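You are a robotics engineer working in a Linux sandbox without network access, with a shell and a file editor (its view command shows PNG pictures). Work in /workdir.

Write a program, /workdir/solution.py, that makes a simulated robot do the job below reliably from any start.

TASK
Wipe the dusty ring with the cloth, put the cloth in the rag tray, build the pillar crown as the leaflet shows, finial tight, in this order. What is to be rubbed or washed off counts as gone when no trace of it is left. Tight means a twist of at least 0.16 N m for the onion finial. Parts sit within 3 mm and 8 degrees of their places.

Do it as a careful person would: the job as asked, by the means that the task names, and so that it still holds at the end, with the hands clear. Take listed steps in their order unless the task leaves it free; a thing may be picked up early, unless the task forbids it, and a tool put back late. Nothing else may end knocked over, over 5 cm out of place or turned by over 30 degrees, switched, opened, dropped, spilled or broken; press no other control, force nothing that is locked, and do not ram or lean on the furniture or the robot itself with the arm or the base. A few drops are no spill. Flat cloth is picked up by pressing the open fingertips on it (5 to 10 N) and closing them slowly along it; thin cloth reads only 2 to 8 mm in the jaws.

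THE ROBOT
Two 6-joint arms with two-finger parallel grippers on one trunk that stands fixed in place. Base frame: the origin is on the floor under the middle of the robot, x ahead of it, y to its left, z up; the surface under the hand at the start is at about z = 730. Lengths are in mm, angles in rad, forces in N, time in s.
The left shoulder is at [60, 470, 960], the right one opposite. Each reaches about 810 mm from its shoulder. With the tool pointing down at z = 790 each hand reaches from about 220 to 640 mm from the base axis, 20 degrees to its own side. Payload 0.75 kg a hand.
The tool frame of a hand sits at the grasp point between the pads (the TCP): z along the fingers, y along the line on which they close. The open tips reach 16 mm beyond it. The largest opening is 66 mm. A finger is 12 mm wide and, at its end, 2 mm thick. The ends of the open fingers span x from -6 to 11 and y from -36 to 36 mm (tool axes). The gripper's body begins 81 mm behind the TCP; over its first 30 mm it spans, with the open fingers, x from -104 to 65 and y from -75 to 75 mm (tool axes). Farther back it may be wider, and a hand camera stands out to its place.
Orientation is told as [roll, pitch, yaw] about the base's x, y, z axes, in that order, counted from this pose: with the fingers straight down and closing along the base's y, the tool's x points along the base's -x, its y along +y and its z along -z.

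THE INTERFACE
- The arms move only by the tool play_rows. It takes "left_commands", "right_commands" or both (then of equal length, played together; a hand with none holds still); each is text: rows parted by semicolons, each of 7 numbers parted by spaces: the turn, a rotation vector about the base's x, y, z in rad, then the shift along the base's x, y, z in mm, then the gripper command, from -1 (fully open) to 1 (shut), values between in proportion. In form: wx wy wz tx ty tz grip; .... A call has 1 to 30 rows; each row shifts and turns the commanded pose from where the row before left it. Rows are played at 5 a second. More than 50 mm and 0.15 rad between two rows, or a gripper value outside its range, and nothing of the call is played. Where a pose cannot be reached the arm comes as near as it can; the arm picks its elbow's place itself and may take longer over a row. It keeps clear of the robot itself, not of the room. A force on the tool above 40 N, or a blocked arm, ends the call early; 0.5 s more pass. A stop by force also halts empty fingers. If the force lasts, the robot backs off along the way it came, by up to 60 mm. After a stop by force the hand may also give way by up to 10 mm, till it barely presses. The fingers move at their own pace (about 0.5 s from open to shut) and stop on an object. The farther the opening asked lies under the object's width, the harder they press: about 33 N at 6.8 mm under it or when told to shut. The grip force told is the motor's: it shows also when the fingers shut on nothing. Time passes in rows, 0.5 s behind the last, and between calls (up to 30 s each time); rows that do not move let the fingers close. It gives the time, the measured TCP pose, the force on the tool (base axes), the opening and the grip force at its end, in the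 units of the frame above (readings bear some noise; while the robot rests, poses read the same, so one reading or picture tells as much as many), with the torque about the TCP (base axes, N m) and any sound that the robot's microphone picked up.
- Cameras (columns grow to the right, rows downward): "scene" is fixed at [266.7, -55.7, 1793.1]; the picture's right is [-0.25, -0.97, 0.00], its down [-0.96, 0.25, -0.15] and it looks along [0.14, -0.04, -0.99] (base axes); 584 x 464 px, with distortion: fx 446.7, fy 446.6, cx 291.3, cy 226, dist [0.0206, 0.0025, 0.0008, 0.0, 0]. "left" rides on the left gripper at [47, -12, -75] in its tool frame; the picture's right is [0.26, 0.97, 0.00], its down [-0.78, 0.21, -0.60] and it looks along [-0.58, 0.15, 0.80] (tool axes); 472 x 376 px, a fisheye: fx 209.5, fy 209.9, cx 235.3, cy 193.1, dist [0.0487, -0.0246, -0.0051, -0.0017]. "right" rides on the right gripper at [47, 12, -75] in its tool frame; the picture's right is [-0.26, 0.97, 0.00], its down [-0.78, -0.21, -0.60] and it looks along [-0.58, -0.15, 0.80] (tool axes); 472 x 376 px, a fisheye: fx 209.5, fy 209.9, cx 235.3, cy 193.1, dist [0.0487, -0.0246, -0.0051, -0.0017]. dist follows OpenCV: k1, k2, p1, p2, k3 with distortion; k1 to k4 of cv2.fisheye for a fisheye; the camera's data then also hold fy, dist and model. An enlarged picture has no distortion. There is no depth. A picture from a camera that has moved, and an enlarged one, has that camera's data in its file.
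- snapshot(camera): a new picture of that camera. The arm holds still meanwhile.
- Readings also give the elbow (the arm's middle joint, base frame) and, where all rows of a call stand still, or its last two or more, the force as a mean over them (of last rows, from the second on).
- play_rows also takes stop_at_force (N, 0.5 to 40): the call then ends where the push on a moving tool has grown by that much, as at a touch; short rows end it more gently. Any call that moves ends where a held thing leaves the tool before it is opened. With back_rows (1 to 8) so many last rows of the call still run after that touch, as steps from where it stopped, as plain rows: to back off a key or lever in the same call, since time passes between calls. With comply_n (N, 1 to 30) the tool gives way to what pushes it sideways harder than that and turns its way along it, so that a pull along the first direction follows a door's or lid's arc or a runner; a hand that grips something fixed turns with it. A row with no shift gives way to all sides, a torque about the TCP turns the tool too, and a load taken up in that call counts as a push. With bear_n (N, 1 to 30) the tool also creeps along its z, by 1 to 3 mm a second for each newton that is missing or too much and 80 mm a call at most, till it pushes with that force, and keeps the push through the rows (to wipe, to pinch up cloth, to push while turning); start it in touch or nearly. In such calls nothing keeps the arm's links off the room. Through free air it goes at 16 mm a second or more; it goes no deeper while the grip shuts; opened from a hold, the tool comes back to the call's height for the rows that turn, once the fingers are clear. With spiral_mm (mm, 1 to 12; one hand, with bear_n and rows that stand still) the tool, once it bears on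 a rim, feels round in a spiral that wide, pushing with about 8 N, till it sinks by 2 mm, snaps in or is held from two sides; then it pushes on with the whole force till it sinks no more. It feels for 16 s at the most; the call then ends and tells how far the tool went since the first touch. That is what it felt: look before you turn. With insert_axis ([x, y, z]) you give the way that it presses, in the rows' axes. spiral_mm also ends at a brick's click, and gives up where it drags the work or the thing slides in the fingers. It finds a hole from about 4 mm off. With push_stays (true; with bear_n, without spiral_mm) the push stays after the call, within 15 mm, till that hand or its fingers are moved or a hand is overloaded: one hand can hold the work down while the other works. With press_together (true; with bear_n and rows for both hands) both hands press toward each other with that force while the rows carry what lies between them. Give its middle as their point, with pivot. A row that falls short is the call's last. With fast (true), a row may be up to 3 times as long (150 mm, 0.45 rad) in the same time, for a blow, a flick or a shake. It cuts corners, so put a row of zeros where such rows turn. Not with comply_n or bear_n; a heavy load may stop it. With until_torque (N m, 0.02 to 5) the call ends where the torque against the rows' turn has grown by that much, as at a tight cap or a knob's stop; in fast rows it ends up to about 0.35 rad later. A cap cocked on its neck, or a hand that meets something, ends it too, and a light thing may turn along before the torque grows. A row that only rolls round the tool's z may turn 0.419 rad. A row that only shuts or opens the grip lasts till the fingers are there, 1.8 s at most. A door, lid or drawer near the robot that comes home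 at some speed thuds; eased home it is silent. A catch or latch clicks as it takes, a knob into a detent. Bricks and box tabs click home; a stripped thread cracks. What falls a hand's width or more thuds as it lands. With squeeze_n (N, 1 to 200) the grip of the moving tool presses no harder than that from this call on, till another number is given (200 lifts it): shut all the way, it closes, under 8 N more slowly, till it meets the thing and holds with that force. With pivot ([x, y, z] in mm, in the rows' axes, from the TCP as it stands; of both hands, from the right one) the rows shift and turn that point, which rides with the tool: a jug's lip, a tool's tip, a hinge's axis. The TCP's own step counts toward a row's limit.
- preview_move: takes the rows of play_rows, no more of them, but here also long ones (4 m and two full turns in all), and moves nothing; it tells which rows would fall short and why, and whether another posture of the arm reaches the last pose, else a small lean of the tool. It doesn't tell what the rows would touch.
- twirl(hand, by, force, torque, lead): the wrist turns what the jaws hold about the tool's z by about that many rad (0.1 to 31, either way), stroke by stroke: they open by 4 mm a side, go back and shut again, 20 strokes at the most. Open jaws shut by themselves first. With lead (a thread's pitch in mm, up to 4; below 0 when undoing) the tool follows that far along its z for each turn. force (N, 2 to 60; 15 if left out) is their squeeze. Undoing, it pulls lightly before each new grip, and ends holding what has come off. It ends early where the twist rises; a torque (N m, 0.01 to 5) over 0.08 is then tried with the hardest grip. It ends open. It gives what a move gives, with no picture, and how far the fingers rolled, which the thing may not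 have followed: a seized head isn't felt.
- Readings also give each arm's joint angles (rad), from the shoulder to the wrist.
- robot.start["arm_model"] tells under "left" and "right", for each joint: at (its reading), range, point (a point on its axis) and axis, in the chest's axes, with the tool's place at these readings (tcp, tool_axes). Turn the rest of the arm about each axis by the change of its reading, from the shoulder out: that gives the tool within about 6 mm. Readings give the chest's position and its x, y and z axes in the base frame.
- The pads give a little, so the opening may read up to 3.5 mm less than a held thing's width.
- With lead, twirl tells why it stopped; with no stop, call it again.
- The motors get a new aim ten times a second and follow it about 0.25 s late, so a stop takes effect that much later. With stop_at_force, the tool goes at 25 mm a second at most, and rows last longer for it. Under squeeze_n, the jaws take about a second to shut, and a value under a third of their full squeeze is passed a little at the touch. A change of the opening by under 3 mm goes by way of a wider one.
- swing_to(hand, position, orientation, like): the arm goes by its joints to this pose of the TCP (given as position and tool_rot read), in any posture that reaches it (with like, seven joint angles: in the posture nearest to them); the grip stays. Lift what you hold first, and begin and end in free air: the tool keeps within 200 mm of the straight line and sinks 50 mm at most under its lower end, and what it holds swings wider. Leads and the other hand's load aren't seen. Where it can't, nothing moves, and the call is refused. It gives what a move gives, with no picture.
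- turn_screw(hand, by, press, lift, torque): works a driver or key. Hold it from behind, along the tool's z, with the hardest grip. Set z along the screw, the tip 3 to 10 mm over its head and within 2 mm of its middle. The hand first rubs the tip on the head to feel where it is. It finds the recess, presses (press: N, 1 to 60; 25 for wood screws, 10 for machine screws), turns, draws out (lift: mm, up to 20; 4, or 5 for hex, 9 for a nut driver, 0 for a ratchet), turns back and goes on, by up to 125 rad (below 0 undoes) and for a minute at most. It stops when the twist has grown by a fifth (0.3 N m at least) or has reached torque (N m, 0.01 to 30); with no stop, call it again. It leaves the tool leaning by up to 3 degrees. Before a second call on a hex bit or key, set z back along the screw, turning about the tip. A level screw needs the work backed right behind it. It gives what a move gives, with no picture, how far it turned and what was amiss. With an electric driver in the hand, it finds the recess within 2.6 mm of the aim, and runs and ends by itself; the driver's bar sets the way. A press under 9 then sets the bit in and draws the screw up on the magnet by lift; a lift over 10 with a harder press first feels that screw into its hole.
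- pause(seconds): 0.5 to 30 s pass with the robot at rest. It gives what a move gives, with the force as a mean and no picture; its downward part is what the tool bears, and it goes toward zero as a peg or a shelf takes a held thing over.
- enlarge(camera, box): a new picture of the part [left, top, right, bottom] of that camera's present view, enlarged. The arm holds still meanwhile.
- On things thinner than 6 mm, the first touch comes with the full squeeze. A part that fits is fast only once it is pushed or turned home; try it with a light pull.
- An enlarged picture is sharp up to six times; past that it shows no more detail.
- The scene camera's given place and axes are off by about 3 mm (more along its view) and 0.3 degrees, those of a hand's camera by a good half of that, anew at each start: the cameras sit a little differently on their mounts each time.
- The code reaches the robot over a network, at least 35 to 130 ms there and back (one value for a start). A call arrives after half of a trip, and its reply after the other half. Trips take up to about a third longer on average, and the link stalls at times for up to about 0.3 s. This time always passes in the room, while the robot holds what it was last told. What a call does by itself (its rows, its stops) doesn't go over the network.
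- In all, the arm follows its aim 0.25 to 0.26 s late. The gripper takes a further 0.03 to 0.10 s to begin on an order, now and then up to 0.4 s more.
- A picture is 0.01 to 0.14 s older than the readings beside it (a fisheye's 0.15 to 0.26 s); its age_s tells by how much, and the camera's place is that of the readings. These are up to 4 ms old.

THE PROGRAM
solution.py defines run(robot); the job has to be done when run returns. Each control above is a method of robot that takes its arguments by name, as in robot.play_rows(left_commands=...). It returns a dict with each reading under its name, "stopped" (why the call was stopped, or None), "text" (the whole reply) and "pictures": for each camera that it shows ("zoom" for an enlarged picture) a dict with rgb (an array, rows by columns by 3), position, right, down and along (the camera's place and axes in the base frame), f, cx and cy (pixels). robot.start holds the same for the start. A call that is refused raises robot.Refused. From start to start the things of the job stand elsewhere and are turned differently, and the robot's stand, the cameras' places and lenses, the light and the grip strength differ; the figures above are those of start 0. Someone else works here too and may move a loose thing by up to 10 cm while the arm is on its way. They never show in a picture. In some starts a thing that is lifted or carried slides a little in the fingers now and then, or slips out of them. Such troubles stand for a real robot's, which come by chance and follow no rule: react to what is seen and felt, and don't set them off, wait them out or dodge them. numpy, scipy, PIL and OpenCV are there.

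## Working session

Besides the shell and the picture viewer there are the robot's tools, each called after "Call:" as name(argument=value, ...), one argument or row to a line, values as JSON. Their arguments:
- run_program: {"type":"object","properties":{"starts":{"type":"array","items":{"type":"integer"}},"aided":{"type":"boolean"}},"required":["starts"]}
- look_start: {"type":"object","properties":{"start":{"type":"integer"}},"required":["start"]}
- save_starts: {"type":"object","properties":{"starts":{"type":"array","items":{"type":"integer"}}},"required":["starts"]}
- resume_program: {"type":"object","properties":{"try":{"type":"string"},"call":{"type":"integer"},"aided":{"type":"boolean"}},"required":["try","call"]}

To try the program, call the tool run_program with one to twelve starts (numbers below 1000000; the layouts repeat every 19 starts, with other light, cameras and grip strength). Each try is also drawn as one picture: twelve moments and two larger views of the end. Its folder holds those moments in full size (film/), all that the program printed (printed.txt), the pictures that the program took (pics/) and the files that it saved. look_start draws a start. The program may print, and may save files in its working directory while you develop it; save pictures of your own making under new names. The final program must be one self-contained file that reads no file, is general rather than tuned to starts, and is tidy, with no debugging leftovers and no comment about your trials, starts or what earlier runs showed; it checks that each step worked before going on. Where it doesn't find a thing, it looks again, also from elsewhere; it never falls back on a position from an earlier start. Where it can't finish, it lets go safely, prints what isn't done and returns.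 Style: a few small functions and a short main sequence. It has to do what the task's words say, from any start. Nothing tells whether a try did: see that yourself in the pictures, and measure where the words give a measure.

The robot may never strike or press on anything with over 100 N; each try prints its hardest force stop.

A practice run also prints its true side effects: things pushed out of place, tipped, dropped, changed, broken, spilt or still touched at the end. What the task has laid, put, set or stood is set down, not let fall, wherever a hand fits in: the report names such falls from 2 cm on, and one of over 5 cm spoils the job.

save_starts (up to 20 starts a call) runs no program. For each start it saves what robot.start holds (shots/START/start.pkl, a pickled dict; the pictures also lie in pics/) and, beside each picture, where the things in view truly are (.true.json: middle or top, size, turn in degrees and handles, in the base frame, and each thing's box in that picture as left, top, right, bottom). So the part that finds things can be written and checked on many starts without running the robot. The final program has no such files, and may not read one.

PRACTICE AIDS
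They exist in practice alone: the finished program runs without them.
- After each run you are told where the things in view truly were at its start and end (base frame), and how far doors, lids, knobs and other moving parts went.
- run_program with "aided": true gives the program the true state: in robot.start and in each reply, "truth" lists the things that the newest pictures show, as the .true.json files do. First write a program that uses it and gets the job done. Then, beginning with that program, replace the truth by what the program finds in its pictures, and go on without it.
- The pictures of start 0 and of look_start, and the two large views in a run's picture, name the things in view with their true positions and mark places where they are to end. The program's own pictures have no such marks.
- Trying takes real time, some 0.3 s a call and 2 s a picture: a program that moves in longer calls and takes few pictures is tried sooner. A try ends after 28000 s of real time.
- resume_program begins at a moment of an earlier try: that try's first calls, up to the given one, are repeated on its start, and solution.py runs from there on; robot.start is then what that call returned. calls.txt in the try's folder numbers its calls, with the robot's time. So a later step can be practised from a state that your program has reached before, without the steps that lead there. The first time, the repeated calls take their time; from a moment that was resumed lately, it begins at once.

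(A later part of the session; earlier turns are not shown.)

```bash
cd /workdir; cat src/d_solid.py src/e_survey.py
```

```text
# ---------------------------------------------------------------- turned parts

Sighting = namedtuple('Sighting', 'score quality pose solid')


class Solid:
    """A turned body: its half section as counter-clockwise (radius, height) corners, and the height to pinch it at.

    A corner shows as a rim where the cosine between its two faces is under crease.
    """

    def __init__(self, section, pinch, crease):
        self.section, self.pinch, self.crease = np.array(section, float), pinch, crease
        self.radius, self.height = self.section.max(0)
        self.inside = np.zeros((int(self.height * 5) + 12, int(self.radius * 5) + 12), np.uint8)
        cv2.fillPoly(self.inside, [np.rint(self.section * 5 + [0, 5]).astype(np.int32)], 1)
        self.hull = np.array([heading(a) * self.radius + UP * z for a in range(0, 360, 30) for z in (0, self.height)])
        self.bore = min(z for r, z in section if r < 14)  # the height at which its hole begins

    def upside_down(self):
        return Solid((self.section * [1, -1] + [0, self.height])[::-1], self.height - 4, self.crease)

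    def profile(self):
        """The corners of the outer side, from the bottom up."""
        heights = self.section[:, 1]
        first, last = (np.argmax(self.section[:, 0] * (heights == z)) for z in (0, self.height))
        return np.roll(self.section, -first, 0)[:(last - first) % len(heights) + 1]

    def outline(self, eye):
        """Points and tangents of the rims and the silhouette seen from eye, in the body's own axes."""
        start, side = self.section, np.roll(self.section, -1, 0) - self.section
        normal = unit(side)[:, ::-1] * [1, -1]
        # A face at the angle a from the eye's side looks toward the eye where swing * cos(a) + bias > 0.
        swing = normal[:, 0] * norm(eye[:2])
        bias = normal[:, 1] * eye[2] - (normal * start).sum(1)
        curves = []
        for i, (r, z) in enumerate(start):
            a = np.linspace(-np.pi, np.pi, int(r * 2.2), endpoint=False)
            if normal[i] @ normal[i - 1] > self.crease:
                a = a[(swing[i] * np.cos(a) + bias[i]) * (swing[i - 1] * np.cos(a) + bias[i - 1]) < 0]
            curves += [(r, z, b, 0, 0, 1, *unit(normal[i] + normal[i - 1])) for b in a]
            if abs(bias[i]) < abs(swing[i]) and r + side[i, 0] / 2 > 1:
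                a, count = np.arccos(-bias[i] / swing[i]), int(norm(side[i]) / 2.5 + 0.7)
                curves += [(*(start[i] + side[i] * (k + 0.5) / count), b, *unit(side[i]), 0, *normal[i])
                           for k in range(count) for b in (a, -a)]
        r, z, a, dr, dz, da, nr, nz = np.array(curves).T
        c, s = np.cos(a + np.arctan2(eye[1], eye[0])), np.sin(a + np.arctan2(eye[1], eye[0]))
        points, tangents = np.c_[r * c, r * s, z], np.c_[dr * c - da * s, dr * s + da * c, dz]
        clear = points + 0.4 * np.c_[nr * c, nr * s, nz]
        rays = clear[:, None] + np.arange(0.6, 65, 0.6)[:, None] * unit(eye - points)[:, None]
        cell = np.clip(np.rint(np.stack([rays[..., 2] + 1, norm(rays[..., :2])], -1) * 5), 0, np.array(self.inside.shape) - 1)
        seen = ~self.inside[cell[..., 0].astype(int), cell[..., 1].astype(int)].any(1)
        return points[seen], tangents[seen]


def arc(radius, height, first, last, count):
    a = np.radians(np.linspace(first, last, count))
    return list(np.round(np.c_[radius * np.cos(a), height + radius * np.sin(a)], 1))


def stepped_ring(a, b, c, sheet=0.7):
    outer = [(a, 0), (a, 12.1), (b, 12.1), (b, 18.2), (c, 18.2), (c, 24), (13.1, 24)]
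    return Solid([(a - sheet, 0), *outer, (13.1, 24 - sheet), *np.subtract(outer[-2:0:-1], sheet)], 10, 0.5)


def mirrored(half, height, pinch, crease):
    """A ring with a chamfered bore whose upper half mirrors the lower one."""
    half = [(13.05, 0.8), (13.85, 0), *half]
    return Solid(half + [(r, height - z) for r, z in half[::-1] if z < height / 2], pinch, crease)


WIDE_RING, NARROW_RING = stepped_ring(30.05, 25.6, 21.5), stepped_ring(24.9, 22.5, 19.8)
WIDE_CUP, NARROW_CUP = WIDE_RING.upside_down(), NARROW_RING.upside_down()
BAND = mirrored([(17.4, 0), (18.15, 1), (18.35, 2.7), (18.15, 4.3), (17.4, 5.3), (18.15, 6.3), (18.35, 8)], 16, 10, 0.8)
GLOBE = mirrored([*arc(27.45, 22, -53.3, -12.4, 6), (26.3, 18.6), (28.25, 22)], 44, 22, 0.92)
FINIAL = Solid([(0, 0), (26.6, 0), (26.6, 3.1), (13.9, 3.1), (13.9, 12.8), *arc(21.2, 31.6, -54, 46, 9),
                (9, 51), (5.6, 55), (3.7, 59.5), (2, 66), (0, 67)], 31, 0.8)
LYING_TILTS = {BAND: [90], GLOBE: [45, 60, 76], FINIAL: [102], NARROW_CUP: [69], WIDE_CUP: [55]}  # degrees from upright


def evidence(view, points, tangents, shifts):
    """For each shift of the curves: their length on the picture's edges, less a toll on the rest, and their length in sight."""
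    u = view.project(points)
    t = unit(view.project(points + 0.1 * tangents) - u)
    rays = unit(points - view.eye) * norm(points.mean(0) - view.eye)
    weight = 1 / np.exp(-(norm(rays[:, None] - rays) / 2.8) ** 2).sum(1)
    at = view.project(points + shifts[:, None])
    seen = view.shows(at)
    at = np.clip(np.rint(at), 0, view.size - 1).astype(int)
    grain = view.grain[at[..., 1], at[..., 0]]
    agree = grain[..., 0] * (t[:, 1] ** 2 - t[:, 0] ** 2) - grain[..., 1] * 2 * t[:, 0] * t[:, 1]
    return ((agree - 0.3) * seen) @ weight, seen @ weight


def grid(reach, step, *directions):
    ticks = np.arange(-reach, reach + 0.01, step)
    return np.stack(np.meshgrid(*[ticks] * len(directions)), -1).reshape(-1, len(directions)) @ np.array(directions)


def posed_outline(solid, pose, eye):
    p, R = pose
    points, tangents = solid.outline((eye - p) @ R)
    return p + points @ R.T, tangents @ R.T


def refine(view, solid, pose, spread, frame, reaches=(4, 3, 2, 2)):
    """Fit a solid's pose; spread holds the expected shifts and turns along the axes of frame."""
    def moved(x):
        return pose[0] + frame @ x[:3], turn(frame @ x[3:]) @ pose[1]

    def outline(x, view):
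        p, R = moved(x)
        return solid.outline((view.eye - p) @ R)

    def pixels(x, view, points):
        p, R = moved(x)
        return view.project(p + points @ R.T)

    pose = moved(match([view], outline, pixels, spread, reaches)[0])
    score, length = evidence(view, *posed_outline(solid, pose, view.eye), np.zeros((1, 3)))
    return Sighting(score[0], score[0] / (length[0] + 5), pose, solid)


def locate(view, solid, guesses, shifts, spread, frame=np.eye(3), tries=3):
    """Search round the guessed poses, refine the best places and return the best Sighting."""
    found = []
    for p, R in guesses:
        scores = evidence(view, *posed_outline(solid, (p, R), view.eye), shifts)[0]
        for _ in range(tries):
            best = shifts[scores.argmax()]
            found.append((scores.max(), (p + best, R)))
            scores[norm(shifts - best) < 3] = -np.inf
    found.sort(key=lambda f: -f[0])
    return max((refine(view, solid, pose, spread, frame) for _, pose in found[:tries]), key=lambda f: f.score)


# ---------------------------------------------------------------- the bench and what is on it

PARK = np.array([-0.7, -0.3, 2.0, 0, 1.4, 0])
LOOKOUTS = np.array([[0.15, -0.4, 2.28, 0.86, 0.74, 1.74], [0.59, -0.22, 2.06, 0.0, 1.13, 0.24],
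                     [0.23, 0.42, 1.43, 0.91, 1.7, -0.19], [0.69, 0.36, 1.26, 0.0, 1.49, -2.1],
                     [1.3, 0.38, 1.42, -1.09, 1.3, -1.07]])
CELL = 2.5
MAP = np.stack(np.meshgrid(np.arange(120, 800, CELL), np.arange(-700, 700, CELL), [0.0], indexing='ij'), -1)[:, :, 0]
Block = namedtuple('Block', 'centre size yaw radius top')


def gap_to(block, points):
    """Level distance of points from a rounded block, negative inside."""
    d = np.abs(((points - block.centre) @ turn(UP * block.yaw))[..., :2]) - np.array(block.size) / 2
    return norm(np.maximum(d, 0)) + np.minimum(d.max(-1), 0) - block.radius


def box_corners(block, bottom):
    flat = corners(level(block.centre), np.add(block.size, 2 * block.radius), block.yaw)
    return np.vstack([flat + UP * bottom, flat + UP * block.top])


class Part:
    """A piece of the crown. Its pose is in the base frame, or in the tool frame of its holder."""

    def __init__(self, name, *shapes, tilts=(45, 41, 50)):
        self.name, self.shapes = name, shapes  # the way up that the leaflet shows, then the other
        self.solid = shapes[0]  # the way up that it is
        self.tilts = tilts  # the leans of the fingers against its axis with which it can be fitted
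        self.pose = self.holder = None
        self.fitted = self.lost = False

    def held_well(self):
        return min(self.tilts) - 5 < angle(self.pose[1][:, 2], -UP) < max(self.tilts) + 7

    def note(self, sighting):
        (p, R), self.solid = sighting.pose, sighting.solid
        floor = TABLE if p[2] < TABLE + 6 else BOARD if p[2] < BOARD + 7 else p[2]
        self.pose = upright(p, floor) if R[2, 2] > 0.99 else (p, R)

    def block(self):
        p, R = self.pose
        lean = norm(R[:2, 2])
        top = max(p[2], p[2] + R[2, 2] * self.solid.height) + lean * self.solid.radius
        return Block(p + R[:, 2] * self.solid.height / 2, (0, 0), 0, self.solid.radius + lean * self.solid.height / 2, top)


class Bench:
    """The robot's arms and all that it knows of the table."""

    def __init__(self, robot):
        self.robot = robot
        self.left, self.right = self.arms = Arm(robot, 'left'), Arm(robot, 'right')
        self.rings = [Part('dusty ring', WIDE_RING, WIDE_CUP), Part('first band', BAND), Part('globe', GLOBE),
                      Part('second band', BAND), Part('bright ring', NARROW_CUP, NARROW_RING)]
        self.rings[-1].solid = NARROW_RING
        self.finial = Part('finial', FINIAL, tilts=(0,))
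        self.parts = self.rings + [self.finial]
        self.board = self.tray = self.plate = self.cloth = self.cloth_holder = self.cloth_home = self.scene_pose = None
        self.wiped = self.stowed = False

    def loose(self):
        return [part for part in self.parts if part.pose and not part.holder]

    def missing(self):
        return [part for part in self.parts if not part.pose and not part.fitted]

    def load(self, arm):
        """Points round what a hand holds, in its tool axes."""
        cloth = [cuboid((-85, 85), (-35, 35), (0, 70))] * (self.cloth_holder is arm)
        return cloth + [place_points(part.pose, part.solid.hull) for part in self.parts if part.holder is arm]

    def stack_height(self):
        return COLLAR + sum(part.solid.height for part in self.rings if part.fitted)

    def column(self):
        """The pillar, and what sits on it."""
        blocks, top = [Block(self.plate.centre, (0, 0), 0, 12.5, BOARD + STUD_TOP)], BOARD + COLLAR
        for part in self.parts:
            if part.fitted:
                top += part.solid.height
                blocks.append(blocks[0]._replace(radius=part.solid.radius, top=top))
        return blocks

    def stack(self, bare=False):
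        """The pillar with the rings on it, or only its bare length, as one solid whose heights count from the board."""
        section, z = [], COLLAR
        for part in self.rings:
            if part.fitted:
                section += [(r, z + h) for r, h in part.solid.profile()]
                z += part.solid.height
        z = min(z, PILLAR_TOP - 2.5)
        section = [] if bare else [(r, h) for r, h in section if h <= z or r > 20]
        section += [(12.5, z), (12.5, PILLAR_TOP - 2.1), (10.4, PILLAR_TOP), (3.9, PILLAR_TOP), (3.9, STUD_TOP - 1.5), (2.9, STUD_TOP)]
        return Solid([(0, section[0][1]), *section, (0, STUD_TOP)], 0, 0.8)

    def surface(self, place):
        return BOARD if gap_to(self.board, place) < 15 else TABLE

    def move_plate(self, place):
        self.plate = self.plate._replace(centre=level(place))

    def zoom(self, views, place, radius):
        place = level(place, BOARD + 15)
        view = min(views, key=lambda v: norm(level(v.eye - place)) + 1000 * (not v.shows(v.project(place))))
        return view.enlarge(self.robot, place + grid(radius - 5, radius - 5, EX, EY))


def overhead(views, z):
    """The map of the table in the colours of the nearest view that shows each place at height z; black if none does."""
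    colours, nearest = np.zeros(MAP.shape), np.full(MAP.shape[:2], np.inf)
    for view in views:
        u, distance = view.project(MAP + UP * z), norm(MAP - level(view.eye))
        better = view.shows(u) & (distance < nearest)
        colours[better], nearest[better] = sample(view.smooth, u[better]) * 300 / view.exposure(), distance[better]
    return colours


def tint(colours, a, b):
    return (colours[..., a] - colours[..., b]) / (colours.sum(-1) + 40)


def disc(diameter):
    return cv2.getStructuringElement(cv2.MORPH_ELLIPSE, (int(diameter / CELL) | 1,) * 2)


def best_cover(votes, size, yaws, top):
    """The mean vote under the best placed rectangle of that size on the map, and the rectangle."""
    around, found = grid(norm(size) // (2 * CELL) * CELL, CELL, EY, EX), []
    for yaw in np.radians(yaws):
        inside = np.float32(gap_to(Block(np.zeros(3), size, yaw, 0, top), around) < 0).reshape(int(len(around) ** 0.5), -1)
        cover = cv2.filter2D(np.float32(votes), -1, inside / inside.sum(), borderType=cv2.BORDER_CONSTANT)
        cover = cv2.GaussianBlur(cover, (0, 0), 2)
        found.append((cover.max(), Block(MAP.reshape(-1, 3)[cover.argmax()], size, yaw, 0, top)))
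    return max(found, key=lambda f: f[0])


def find_board(bench, scene):
    """Fit the board's outline; its known size also corrects the scene camera's pose."""
    colours = overhead([scene], BOARD)
    rough = best_cover(1.0 * (tint(colours, 1, 0) > 0.015) - (tint(colours, 0, 1) > 0.04), BOARD_SIZE, range(70, 111, 2), BOARD)[1]

    def camera(x):
        return scene.eye + x[3:6], turn(x[6:]) @ scene.axes

    def pixels(x, view, points):
        return view.project(level(rough.centre + x[:3], BOARD) + points @ turn(UP * (rough.yaw + x[2])).T, camera(x))

    x, share = match([scene], lambda x, view: polygon(corners(np.zeros(3), BOARD_SIZE, 0), 60), pixels,
                     [20, 20, 0.05, 1, 1, 4, 0.003, 0.003, 0.001], [12, 8, 4, 2, 2], View.board_edges)
    if share > 0.25:
        bench.board = Block(level(rough.centre + x[:3]), BOARD_SIZE, rough.yaw + x[2], 0, BOARD)
        bench.scene_pose = camera(x)


def pale_cells(bench, colours):
    """The cells of the map, short of the leaflet, that are as pale as the cloth."""
    outside = gap_to(bench.board, MAP)
    near = (outside < 350) & (np.abs(MAP[..., 0] - bench.board.centre[0]) < BOARD_SIZE[1] / 2 + 20)
    wood = np.median(colours[near & (outside > 0) & (outside < 200) & (tint(colours, 0, 2) > 0.08)], 0)
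    pale = np.uint8(near & (colours[..., 2] > 1.3 * wood[2]) & (colours[..., 0] > 0.9 * wood[0]))
    return cv2.morphologyEx(cv2.morphologyEx(pale, cv2.MORPH_CLOSE, disc(25)), cv2.MORPH_OPEN, disc(30))


def find_tray(bench, views):
    colours = overhead(views, BOARD + 20)
    yellow, green = tint(colours, 1, 2) > 0.14, tint(colours, 1, 0) > 0.015
    share, tray = best_cover(np.maximum(yellow, 0.5 * pale_cells(bench, colours)) - green, TRAY_SIZE, range(0, 90, 2), BOARD + 25)
    return tray if share > 0.55 else None


def find_cloth(bench, views):
    labels = cv2.connectedComponents(pale_cells(bench, overhead(views, BOARD + 10)))[1]
    patch = MAP[labels == 1 + np.bincount(labels.ravel(), minlength=2)[1:].argmax()]
    if len(patch) * CELL ** 2 < 5500:
        return None
    _, size, degrees = cv2.minAreaRect(np.float32(patch[:, :2]))
    return Block(patch.mean(0), size, np.radians(degrees), 0, bench.surface(patch.mean(0)) + 35)


def find_plate(bench, views):
    colours = overhead(views, BOARD + 10)
    grey = (tint(colours, 1, 0) < 0.015) & (tint(colours, 0, 2) < 0.11) & (colours.sum(-1) > 0) & (gap_to(bench.board, MAP) < 0)
    rough = best_cover(grey, PLATE_SIZE, range(0, 90, 10), BOARD + 10)[1].centre
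    view, shifts = bench.zoom(views, rough, 115), grid(30, 1.5, EX, EY)

    def rim(yaw):
        return polygon(corners(level(rough, BOARD + 9), np.subtract(PLATE_SIZE, 2), yaw), 16)

    pillar = posed_outline(bench.stack(), upright(rough), view.eye)
    yaws = np.radians(np.arange(0, 90, 2))
    scores = np.array([evidence(view, *rim(yaw), shifts)[0] for yaw in yaws]) + evidence(view, *pillar, shifts)[0]
    yaw, shift = np.unravel_index(scores.argmax(), scores.shape)
    return Block(rough + shifts[shift], PLATE_SIZE, yaws[yaw], 0, BOARD + 10) if scores.max() > 12 else None


def odd_spots(bench, views, count):
    """Places on and beside the board that have neither its colour nor the table's."""
    colours = overhead(views, BOARD + 15)
    outside, warmth = gap_to(bench.board, MAP), tint(colours, 0, 2)
    near = (colours.sum(-1) > 0) & (outside < 130) & (np.abs(MAP[..., 0] - bench.board.centre[0]) < BOARD_SIZE[1] / 2 - 4)
    wooden = np.abs(warmth - np.median(warmth[near & (outside > 20)])) < 0.06
    odd, spots = near & (tint(colours, 1, 0) < 0.015) & ~(wooden & (outside > -12)), []
    while len(spots) < count:
        cover = cv2.GaussianBlur(cv2.filter2D(np.float32(odd), -1, np.float32(disc(42)) / disc(42).sum()), (0, 0), 3)
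        if cover.max() < 0.16:
            break
        spots.append(MAP.reshape(-1, 3)[cover.argmax()])
        odd &= norm(MAP - spots[-1]) > 46
    return spots


def rest_poses(solid, place, step, floor):
    """The ways in which a part may stand near a place: on a step, on the floor beside it, or tilted over its edge."""
    outside = gap_to(step, place)
    poses = [upright(place, z) for z, fits in ((step.top, outside < 15), (floor, outside > 5)) if fits]
    if -15 < outside < 45:
        outward = unit(np.array([gap_to(step, place + d) - outside for d in np.eye(3)]))
        poses += [(level(place, floor + solid.radius * np.sin(a)), turn(np.cross(UP, outward) * a)) for a in (0.28, 0.42)]
    return poses


def lying_poses(solid, place, floor):
    """The ways in which a part may lie on its side at a place."""
    poses = []
    for tilt in np.radians(LYING_TILTS.get(solid, [])):
        z = floor + (solid.section @ [np.sin(tilt), -np.cos(tilt)]).max()
        turns = [turn(UP * yaw) @ turn(EY * tilt) for yaw in np.radians(range(0, 360, 15))]
        poses += [(level(place - R[:, 2] * solid.height / 2, z), R) for R in turns]
    return poses


def fit_part(bench, view, part, spot, any_way=False):
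    """The best Sighting of a part at a spot; one that was lost may be upside down."""
    found, lean = [], 0.1 if any_way else 0.03
    for solid in part.shapes if part.lost else [part.solid]:
        guesses = rest_poses(solid, spot, bench.board, TABLE)
        if any_way:
            guesses += rest_poses(solid, spot, bench.plate, BOARD) + lying_poses(solid, spot, bench.surface(spot))
        found.append(locate(view, solid, guesses, grid(24, 1.2, EX, EY), [2, 2, 1, lean, lean, lean], tries=2 + any_way))
    return max(found, key=lambda f: f.score)


def finish_of(view, pose):
    """What the part at a pose seems to be covered with: brass, dust or bare steel."""
    rim = np.array([heading(a) * 16 + UP * 18 for a in range(0, 360, 15)])
    colours = sample(view.smooth, view.project(place_points(pose, rim)))
    if np.median(tint(colours, 0, 2)) > 0.17:
        return 'brass'
    return 'dust' if np.median(colours.sum(1)) > 1.35 * view.exposure() else 'steel'


def find_parts(bench, views, parts):
    """Tell parts apart by fitting each one's shape at each odd spot."""
    finishes = {BAND: 'brass', WIDE_RING: 'steel' if bench.wiped else 'dust'}
    sightings, merits = [], []
    for spot in odd_spots(bench, views, len(parts) + 3) if parts else ():
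        view = bench.zoom(views, spot, 85)
        fits = [fit_part(bench, view, part, spot) for part in parts]
        finish = finish_of(view, max(fits, key=lambda fit: fit.quality).pose)
        sightings.append(fits)
        merits.append([fit.quality - 0.12 * (finish != finishes.get(fit.solid, 'steel')) for fit in fits])
    if merits:
        for i, j in zip(*linear_sum_assignment(np.maximum(merits, 0.2), maximize=True)):
            if merits[i][j] > 0.25:
                parts[j].note(sightings[i][j])


def calibrate(bench, arm):
    """Find the arm's joint offsets and its camera's seat from pictures of the board."""
    readings = {}
    for q in [*LOOKOUTS, overview(arm)]:
        arm.swing(q)
        readings[arm.look()] = arm.q
    arm.swing(PARK)
    rim = polygon(box_corners(bench.board, BOARD)[:4], 40)
    spread = np.r_[[0.04] * 6, [6.0] * 3, [1.0] * 3, [0.003] * 3, 3.0]
    arm.errors, share = match(list(readings), lambda x, view: rim,
                              lambda x, view, points: view.project(points, arm.camera(readings[view], x)),
                              spread, [40, 30, 20, 10, 5, 3, 2], View.board_edges)
    if share < 0.3:
        raise Trouble('the %s camera does not make out the board' % arm.side)


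def overview(arm, x=380, y=170):
    """A posture from which the hand's camera sees its side of the table."""
    return arm.solve(np.array([x, y * arm.sign, 1080]), tool(0, 0))


def past_hand(bench, arm):
    """The hand camera's view without the fingers and what they hold."""
    view = arm.look()
    for points in fingers(arm.width) + bench.load(arm):
        view.hide(place_points(arm.pose(), points), 2)
    return view


def viewpoints(bench):
    """Views of the whole table, from one place after another."""
    for spot in ((380, 170), None, (440, 330), (320, 130)):
        for arm in bench.arms:
            arm.opening = 0
            arm.swing(overview(arm, *spot) if spot else PARK)
        if spot:
            yield [past_hand(bench, arm) for arm in bench.arms]
        else:
            yield [View(bench.robot.snapshot(camera='scene')['pictures']['scene'], bench.scene_pose)]


def mask(views, *blocks):
    for view in views:
        for block in filter(None, blocks):
            view.hide(box_corners(block._replace(radius=block.radius + 4), BOARD))


def survey(bench):
    """Find everything on the table anew; a part that stays out of sight is left without a pose."""
    tray = cloth = plate = None
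    for part in bench.missing():
        part.lost = bench.plate is not None
    for part in bench.loose():
        part.pose = None
    for views in viewpoints(bench):
        tray, cloth = tray or find_tray(bench, views), cloth or find_cloth(bench, views)
        mask(views, tray, cloth)
        plate = plate or find_plate(bench, views)
        if tray and plate and (cloth or bench.cloth_holder or bench.stowed):
            bench.tray, bench.cloth, bench.plate = tray, cloth, plate
            mask(views, plate, *bench.column(), *(part.block() for part in bench.loose()))
            find_parts(bench, views, bench.missing())
            if not bench.missing():
                return
    if not (plate and bench.plate is plate):
        raise Trouble('the tray, the cloth or the pillar is not in sight')
```

```bash
cd /workdir; cat src/f_plan.py src/g_handle.py
```

```text
# ---------------------------------------------------------------- finding room for the hands

Stance = namedtuple('Stance', 'cost arm hold rotation')


def cost_of(plan):
    return plan[0]


def walls(block, parts):
    """The tray or the plate as obstacles: whole, or only its rim where one of these parts has fallen on it."""
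    if not any(part.lost and not part.holder and gap_to(block, part.block().centre) < 20 for part in parts):
        return [block]
    return [Block(block.centre + heading(np.degrees(block.yaw) + a) * block.size[0] / 2, (0, block.size[0]),
                  block.yaw + np.radians(a), 0, block.top - 3) for a in range(0, 360, 90)]


def obstacles(bench, skip=(), pillar=True):
    behind = bench.board.centre + EX * (BOARD_SIZE[1] / 2 + 200)
    leaflet = [Block(behind + EX * back, (400, 2000), 0, 0, top) for back, top in ((25, 800), (45, 900), (75, 1000))]
    trunk = Block(np.zeros(3), (400, 1400), 0, 0, 845)
    parts = [part.block() for part in bench.loose() if part not in skip]
    built = [*walls(bench.plate, skip), *bench.column()] * pillar
    return [block for block in (trunk, *leaflet, *walls(bench.tray, skip), bench.cloth, *built, *parts) if block]


def clearance(blocks, points):
    return min(np.maximum(gap_to(block, points), points[:, 2] - block.top).min() for block in blocks)


def strain(q):
    """How near a posture is to the arm's limits; infinite beyond them."""
    if q is None:
        return np.inf
    span = (UPPER_ARM + FOREARM) * np.cos((q[2] - ELBOW_BEND) / 2)
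    if span > 580 or q[2] > 2.9 or not 0.33 < q[4] < 2.1 or abs(q[3]) > 2.5 or abs(q[5]) > 2.9:
        return np.inf
    return (max(span - 510, 0) / 25) ** 2 + (max(0.65 - q[4], 0) / 0.2) ** 2 + (q[3] / 1.1) ** 2 + (q[5] / 2) ** 2


def ideal_hold(pinch, tilt):
    """The pose, in the tool's axes, of a part pinched at that height by fingers that lean by tilt against its axis."""
    R = tool(0, tilt).T
    return (PINCH if tilt else UP * 4) - R[:, 2] * pinch, R


def opening_for(part):
    return min(2 * part.solid.radius + 18, WIDE_OPEN)


def aim(stance, pose):
    """The tool's pose, turned about as in a stance, with which the held part has that pose."""
    R = align(stance.rotation @ stance.hold[1][:, 2], pose[1][:, 2]) @ stance.rotation
    return pose[0] - R @ stance.hold[0], R


def best_stance(bench, arm, pose, holds, opening, blocks, shift=UP * 50, yaws=range(0, 360, 10), back=0):
    """The easiest way for a hand to be at a part that has this pose, to go on by shift, and to draw back."""
    best, hand = Stance(np.inf, arm, None, None), np.vstack(fingers(opening) + PALM)
    for rank, hold in enumerate(holds):
        for yaw in np.radians(yaws):
            p, R = compose((pose[0], pose[1] @ turn(UP * yaw)), invert(hold))
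            q = arm.solve(p, R)
            cost = 0.3 * rank + max(strain(q), strain(arm.solve(p + shift, R)))
            if cost < best.cost:
                points = arm.body(q, hand)
                room = clearance(blocks, np.vstack([points, points + shift / 2, points + shift - level(R[:, 2]) * back]))
                if room > 5 and clearance([bench.board], points) > 0 and points[:, 2].min() > TABLE:
                    best = min(best, Stance(cost + (max(20 - room, 0) / 6) ** 2, arm, hold, R), key=cost_of)
    return best


def grasp_for(bench, arm, part, tilts, pose=None):
    holds = [ideal_hold(part.solid.pinch, tilt) for tilt in tilts]
    return best_stance(bench, arm, pose or part.pose, holds, opening_for(part), obstacles(bench, [part]))


def any_grasps(bench, part):
    """The stances in which either hand could take a part to carry it."""
    tilts = (5, 20, 35, 50) + (70, 90) * int(part.pose[1][2, 2] < 0.8)
    return [grasp_for(bench, arm, part, [tilt]) for arm in bench.arms for tilt in tilts]


def easiest_grasp(bench, part):
    return min(grasp.cost for grasp in any_grasps(bench, part))


def travel(bench, arm, goal):
    """Take an arm to a posture, arching over whatever stands between."""
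    blocks = obstacles(bench) + [bench.board._replace(radius=300)]
    hand = np.vstack(fingers(max(arm.opening, arm.width)) + PALM + bench.load(arm))

    def room(path):
        return np.array([clearance(blocks, arm.body(q, hand)) for q in path])

    def shortfall(path):
        gone = np.cumsum(norm(np.diff([arm.pose(q)[0] for q in [arm.q, *path]], axis=0)))
        ends = room([arm.q, goal]) - 2
        needed = np.minimum(25, np.minimum(ends[0] + 0.2 * gone, ends[1] + 0.2 * (gone[-1] - gone)))
        return max(0, (needed - room(path)).max())

    def route(lift, step=1):
        stops = [arm.q, *(raised(arm, q, lift) for q in (arm.q, goal)), goal]
        return [q for a, b in zip(stops, stops[1:]) if norm(a - b) > 1e-3 for q in arm.joint_path(a, b, step)] or [goal]

    arm.follow(route(min((0, 840, 880, 920, 960, 1000, 1050), key=lambda lift: shortfall(route(lift, 0.4)))))


def raised(arm, q, height):
    """A posture with the tool above its place at q, at least at that height, drawn in where the arm is too short."""
    p, R = arm.pose(q)
    if p[2] >= height:
        return q
    inward = unit(level(arm.shoulder - p))
    postures = [arm.solve(level(p, height) + inward * d, R) for d in (0, 15, 30, 50, -30)]
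    return next((found for found in postures if strain(found) < max(strain(q) + 1, 6)), q - np.eye(6)[1] * (height - p[2]) / 500)


def take_turn(bench, arm):
    """Clear the way for one arm by parking the other."""
    for other in bench.arms:
        if other is not arm and np.abs(other.q - PARK).max() > 0.1:
            travel(bench, other, PARK)

# ---------------------------------------------------------------- picking and placing

def sharpen(robot, view, solid, guesses, spread, frame=np.eye(3), focus=None):
    """Refine the guessed poses in an enlarged picture and return the best."""
    view = view.enlarge(robot, place_points(guesses[0], solid.hull if focus is None else focus))
    return max((refine(view, solid, pose, spread, frame, (10, 7, 5, 3, 3)) for pose in guesses), key=lambda f: f.score).pose


def sight(view, name, solid, pose, reach, lean, least=0.1):
    """The exact pose of something that is expected within reach of a pose."""
    guesses = [above(pose, dz) for dz in (0, -3, 3)[:1 + 2 * (reach > 5)]]
    found = locate(view, solid, guesses, grid(reach, 0.7, EX, EY), [2, 2, 2, lean, lean, lean])
    if found.quality < least:
        raise Trouble('the %s is not where it was' % name)
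    return found.pose


def swung(part, pose, axis, most, step):
    """A pose and its neighbours, turned by up to so many degrees about the line on which the part is pinched."""
    p, R = pose
    pinch = p + R[:, 2] * part.solid.pinch
    swings = [turn(axis * np.radians(a)) for a in sorted(np.arange(-most, most + 1, step), key=abs)]
    return [(pinch + S @ (p - pinch), S @ R) for S in swings]


def check_hold(part, view):
    """See how a part now sits between the fingers; tells whether it could be made out."""
    arm = part.holder
    if not arm.grips():
        raise Trouble('the %s has slipped out of the fingers' % part.name)
    pose, axes = compose(arm.pose(), part.pose), arm.pose()[1]
    for reach, swing in ((5, 10), (14, 60)):
        shifts = (grid(reach, 1, axes[:, 0], axes[:, 2]) + grid(1, 1, axes[:, 1])[:, None]).reshape(-1, 3)
        found = locate(view, part.solid, swung(part, pose, axes[:, 1], swing, 5), shifts, [2, 1, 2, 0.02, 0.1, 0.02], axes)
        if found.quality > 0.2:
            break
    if found.quality > 0.1:
        pose = sharpen(arm.robot, view, part.solid, swung(part, found.pose, axes[:, 1], 9, 3), [1, 1, 1, 0.015, 0.04, 0.015], axes)
        part.pose = compose(invert(arm.pose()), pose)
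    return found.quality > 0.1


def close_on(part, arm, pose):
    """Shut the fingers on a part at a pose, which centres it between them."""
    p, R = compose(invert(arm.pose()), pose)
    arm.grip(0)
    if not arm.grips():
        raise Trouble('the fingers did not close on the %s' % part.name)
    part.pose, part.holder = (p - EY * (p + R[:, 2] * part.solid.pinch), R), arm


def pick(bench, part, stance):
    """Look at a part from above, go down round it, close the fingers and lift it."""
    arm, rise = stance.arm, part.solid.height + 22
    take_turn(bench, arm)
    arm.opening = opening_for(part)
    travel(bench, arm, arm.reach(*aim(stance, above(part.pose, rise))))
    lean = 0.01 if part.pose[1][2, 2] > 0.99 else 0.06
    for reach, height in ((16, rise - 12), (4, 0)):
        view = arm.look()
        part.pose = sight(view, part.name, part.solid, part.pose, reach, lean, 0.15)
        if not height:
            part.pose = sharpen(bench.robot, view, part.solid, [part.pose], [2, 2, 2, lean, lean, lean])
        arm.move(*aim(stance, above(part.pose, height)), step=7)
    close_on(part, arm, part.pose)
    arm.shift(UP * 30)
    check_hold(part, arm.look())


def let_go(part, pose, rise):
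    arm = part.holder
    arm.grip(opening_for(part))
    part.pose, part.holder, part.lost = pose, None, False
    arm.shift(UP * rise)


def low_hold(part, hold):
    """A hold, swung back so far that the palm will stay off the board, which then rights the part."""
    most = 45 + 0.6 * part.solid.pinch
    return min(swung(part, hold, EY, 60, 3), key=lambda other: max(angle(other[1][:, 2], -UP), most))


def set_down(bench, part, place):
    arm, pose = part.holder, upright(place)
    stance = best_stance(bench, arm, pose, [low_hold(part, part.pose)], opening_for(part), obstacles(bench))
    if stance.hold is None:
        raise Trouble('no room to set the %s down' % part.name)
    take_turn(bench, arm)
    travel(bench, arm, arm.reach(*aim(stance, above(pose, 30))))
    check_hold(part, arm.look())
    stance = stance._replace(hold=low_hold(part, part.pose))
    sag = part.solid.radius * norm(np.cross(stance.hold[1][:, 2], part.pose[1][:, 2]))
    arm.move(*aim(stance, above(pose, 5 + sag)), step=6)
    arm.press(3 + sag / 3)
    let_go(part, pose, part.solid.height + 25)


def free_places(bench, part, step, blocks):
    """Places on the board with room for a part."""
    places = bench.board.centre + grid(275, step, EX, EY)
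    room = np.min([gap_to(block, places) for block in blocks], 0) - part.solid.radius
    return places[(room > 20) & (gap_to(bench.board, places) < -part.solid.radius - 10)]


def best_place(bench, part, grasps, avoid=()):
    """The best of some grasps, and where to set the part down with it.

    Best is a place where the left hand can take it as it needs to, next one where it can take it at all.
    """
    best, blocks = (np.inf, None, None), obstacles(bench, [part]) + [bench.tray, bench.plate]
    for step, tilt, toll in ((25, part.tilts[0], 0), (12.5, 35, 8)):
        places = [(toll + min(grasp_for(bench, bench.left, part, [tilt], upright(place)).cost, 40), place)
                  for place in free_places(bench, part, step, [*blocks, *avoid]) if best[0] > toll + 4]
        for later, place in sorted(places, key=cost_of):
            for grasp in grasps:
                if later + grasp.cost < best[0]:
                    drop = best_stance(bench, grasp.arm, upright(place), [low_hold(part, grasp.hold)], opening_for(part), blocks)
                    best = min(best, (later + grasp.cost + drop.cost, grasp, place), key=cost_of)
    if best[1] is None:
        raise Trouble('no way to move the %s' % part.name)
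    return best[1:]


def put_aside(bench, part):
    """Set a held part down where the left hand can pick it up."""
    set_down(bench, part, best_place(bench, part, [Stance(0, part.holder, part.pose, None)])[1])


def relay(bench, part, avoid=()):
    """Carry a part to where the left hand can pick it up."""
    grasp, place = best_place(bench, part, any_grasps(bench, part), avoid)
    pick(bench, part, grasp)
    set_down(bench, part, place)


def fetch(bench, part):
    """Get a part well into the left hand, by way of another place if need be."""
    if part.holder and part.held_well():
        return
    if part.holder:
        put_aside(bench, part)
    if not part.pose:
        raise Trouble('the %s is not in sight' % part.name)
    for bearable in (9, 14):
        if grasp_for(bench, bench.left, part, part.tilts).cost > bearable:
            relay(bench, part)
    stance = grasp_for(bench, bench.left, part, part.tilts)
    if stance.hold is None:
        raise Trouble('no room to grasp the %s' % part.name)
    pick(bench, part, stance)


def facing(bench, pose, distance, tilt=0):
    """The right hand's pose on the axis of a presented ring, with its fingers across those of the left."""
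    axis = pose[1][:, 2]
    across = unit(np.cross(axis, bench.left.pose()[1][:, 1]))
    R = np.array([np.cross(across, axis), across, axis]).T @ turn(-EY * np.radians(tilt))
    return pose[0] - axis * distance - R @ PINCH, R


def present(bench, ring, tilt=0):
    """Hold a ring up in the left hand, underside toward the right hand; returns its pose as the right hand sees it."""
    left, right = bench.arms
    fetch(bench, ring)
    postures = [left.reach(np.array([390.0, 0, z]), tool(-100, 90, 150)) for z in (930, 980, 1040)]
    travel(bench, left, max(postures, key=lambda q: min(clearance(obstacles(bench), left.body(q, np.vstack(PALM))), 25)))
    p, R = pose = compose(left.pose(), ring.pose)
    right.opening = WIDE_OPEN
    travel(bench, right, right.reach(*facing(bench, pose, 90, tilt)))
    right.move(*facing(bench, pose, 40, tilt))
    found = locate(right.look(), ring.solid, [(p + R[:, 2] * d, R) for d in (0, -4, 4, -8, 8)],
                   grid(16, 0.8, *R.T[:2]), [3, 3, 3, 0.03, 0.03, 0.03])
    if found.quality < 0.12:
        raise Trouble('the right hand does not see the %s' % ring.name)
    return found.pose


def flip(bench, ring):
    """If a ring stands the wrong way up, turn it over by passing it to the right hand, which sets it down."""
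    left, right = bench.arms
    if ring.solid is ring.shapes[0]:
        return
    pose = present(bench, ring, 30)
    right.move(*facing(bench, pose, -5, 30), step=6)
    close_on(ring, right, pose)
    ring.solid, ring.pose = ring.shapes[0], compose(ring.pose, (UP * ring.solid.height, turn(EX * np.pi)))
    left.grip(WIDE_OPEN)
    left.shift(-left.pose()[1][:, 2] * 70)
    check_hold(ring, right.look())
    put_aside(bench, ring)
```

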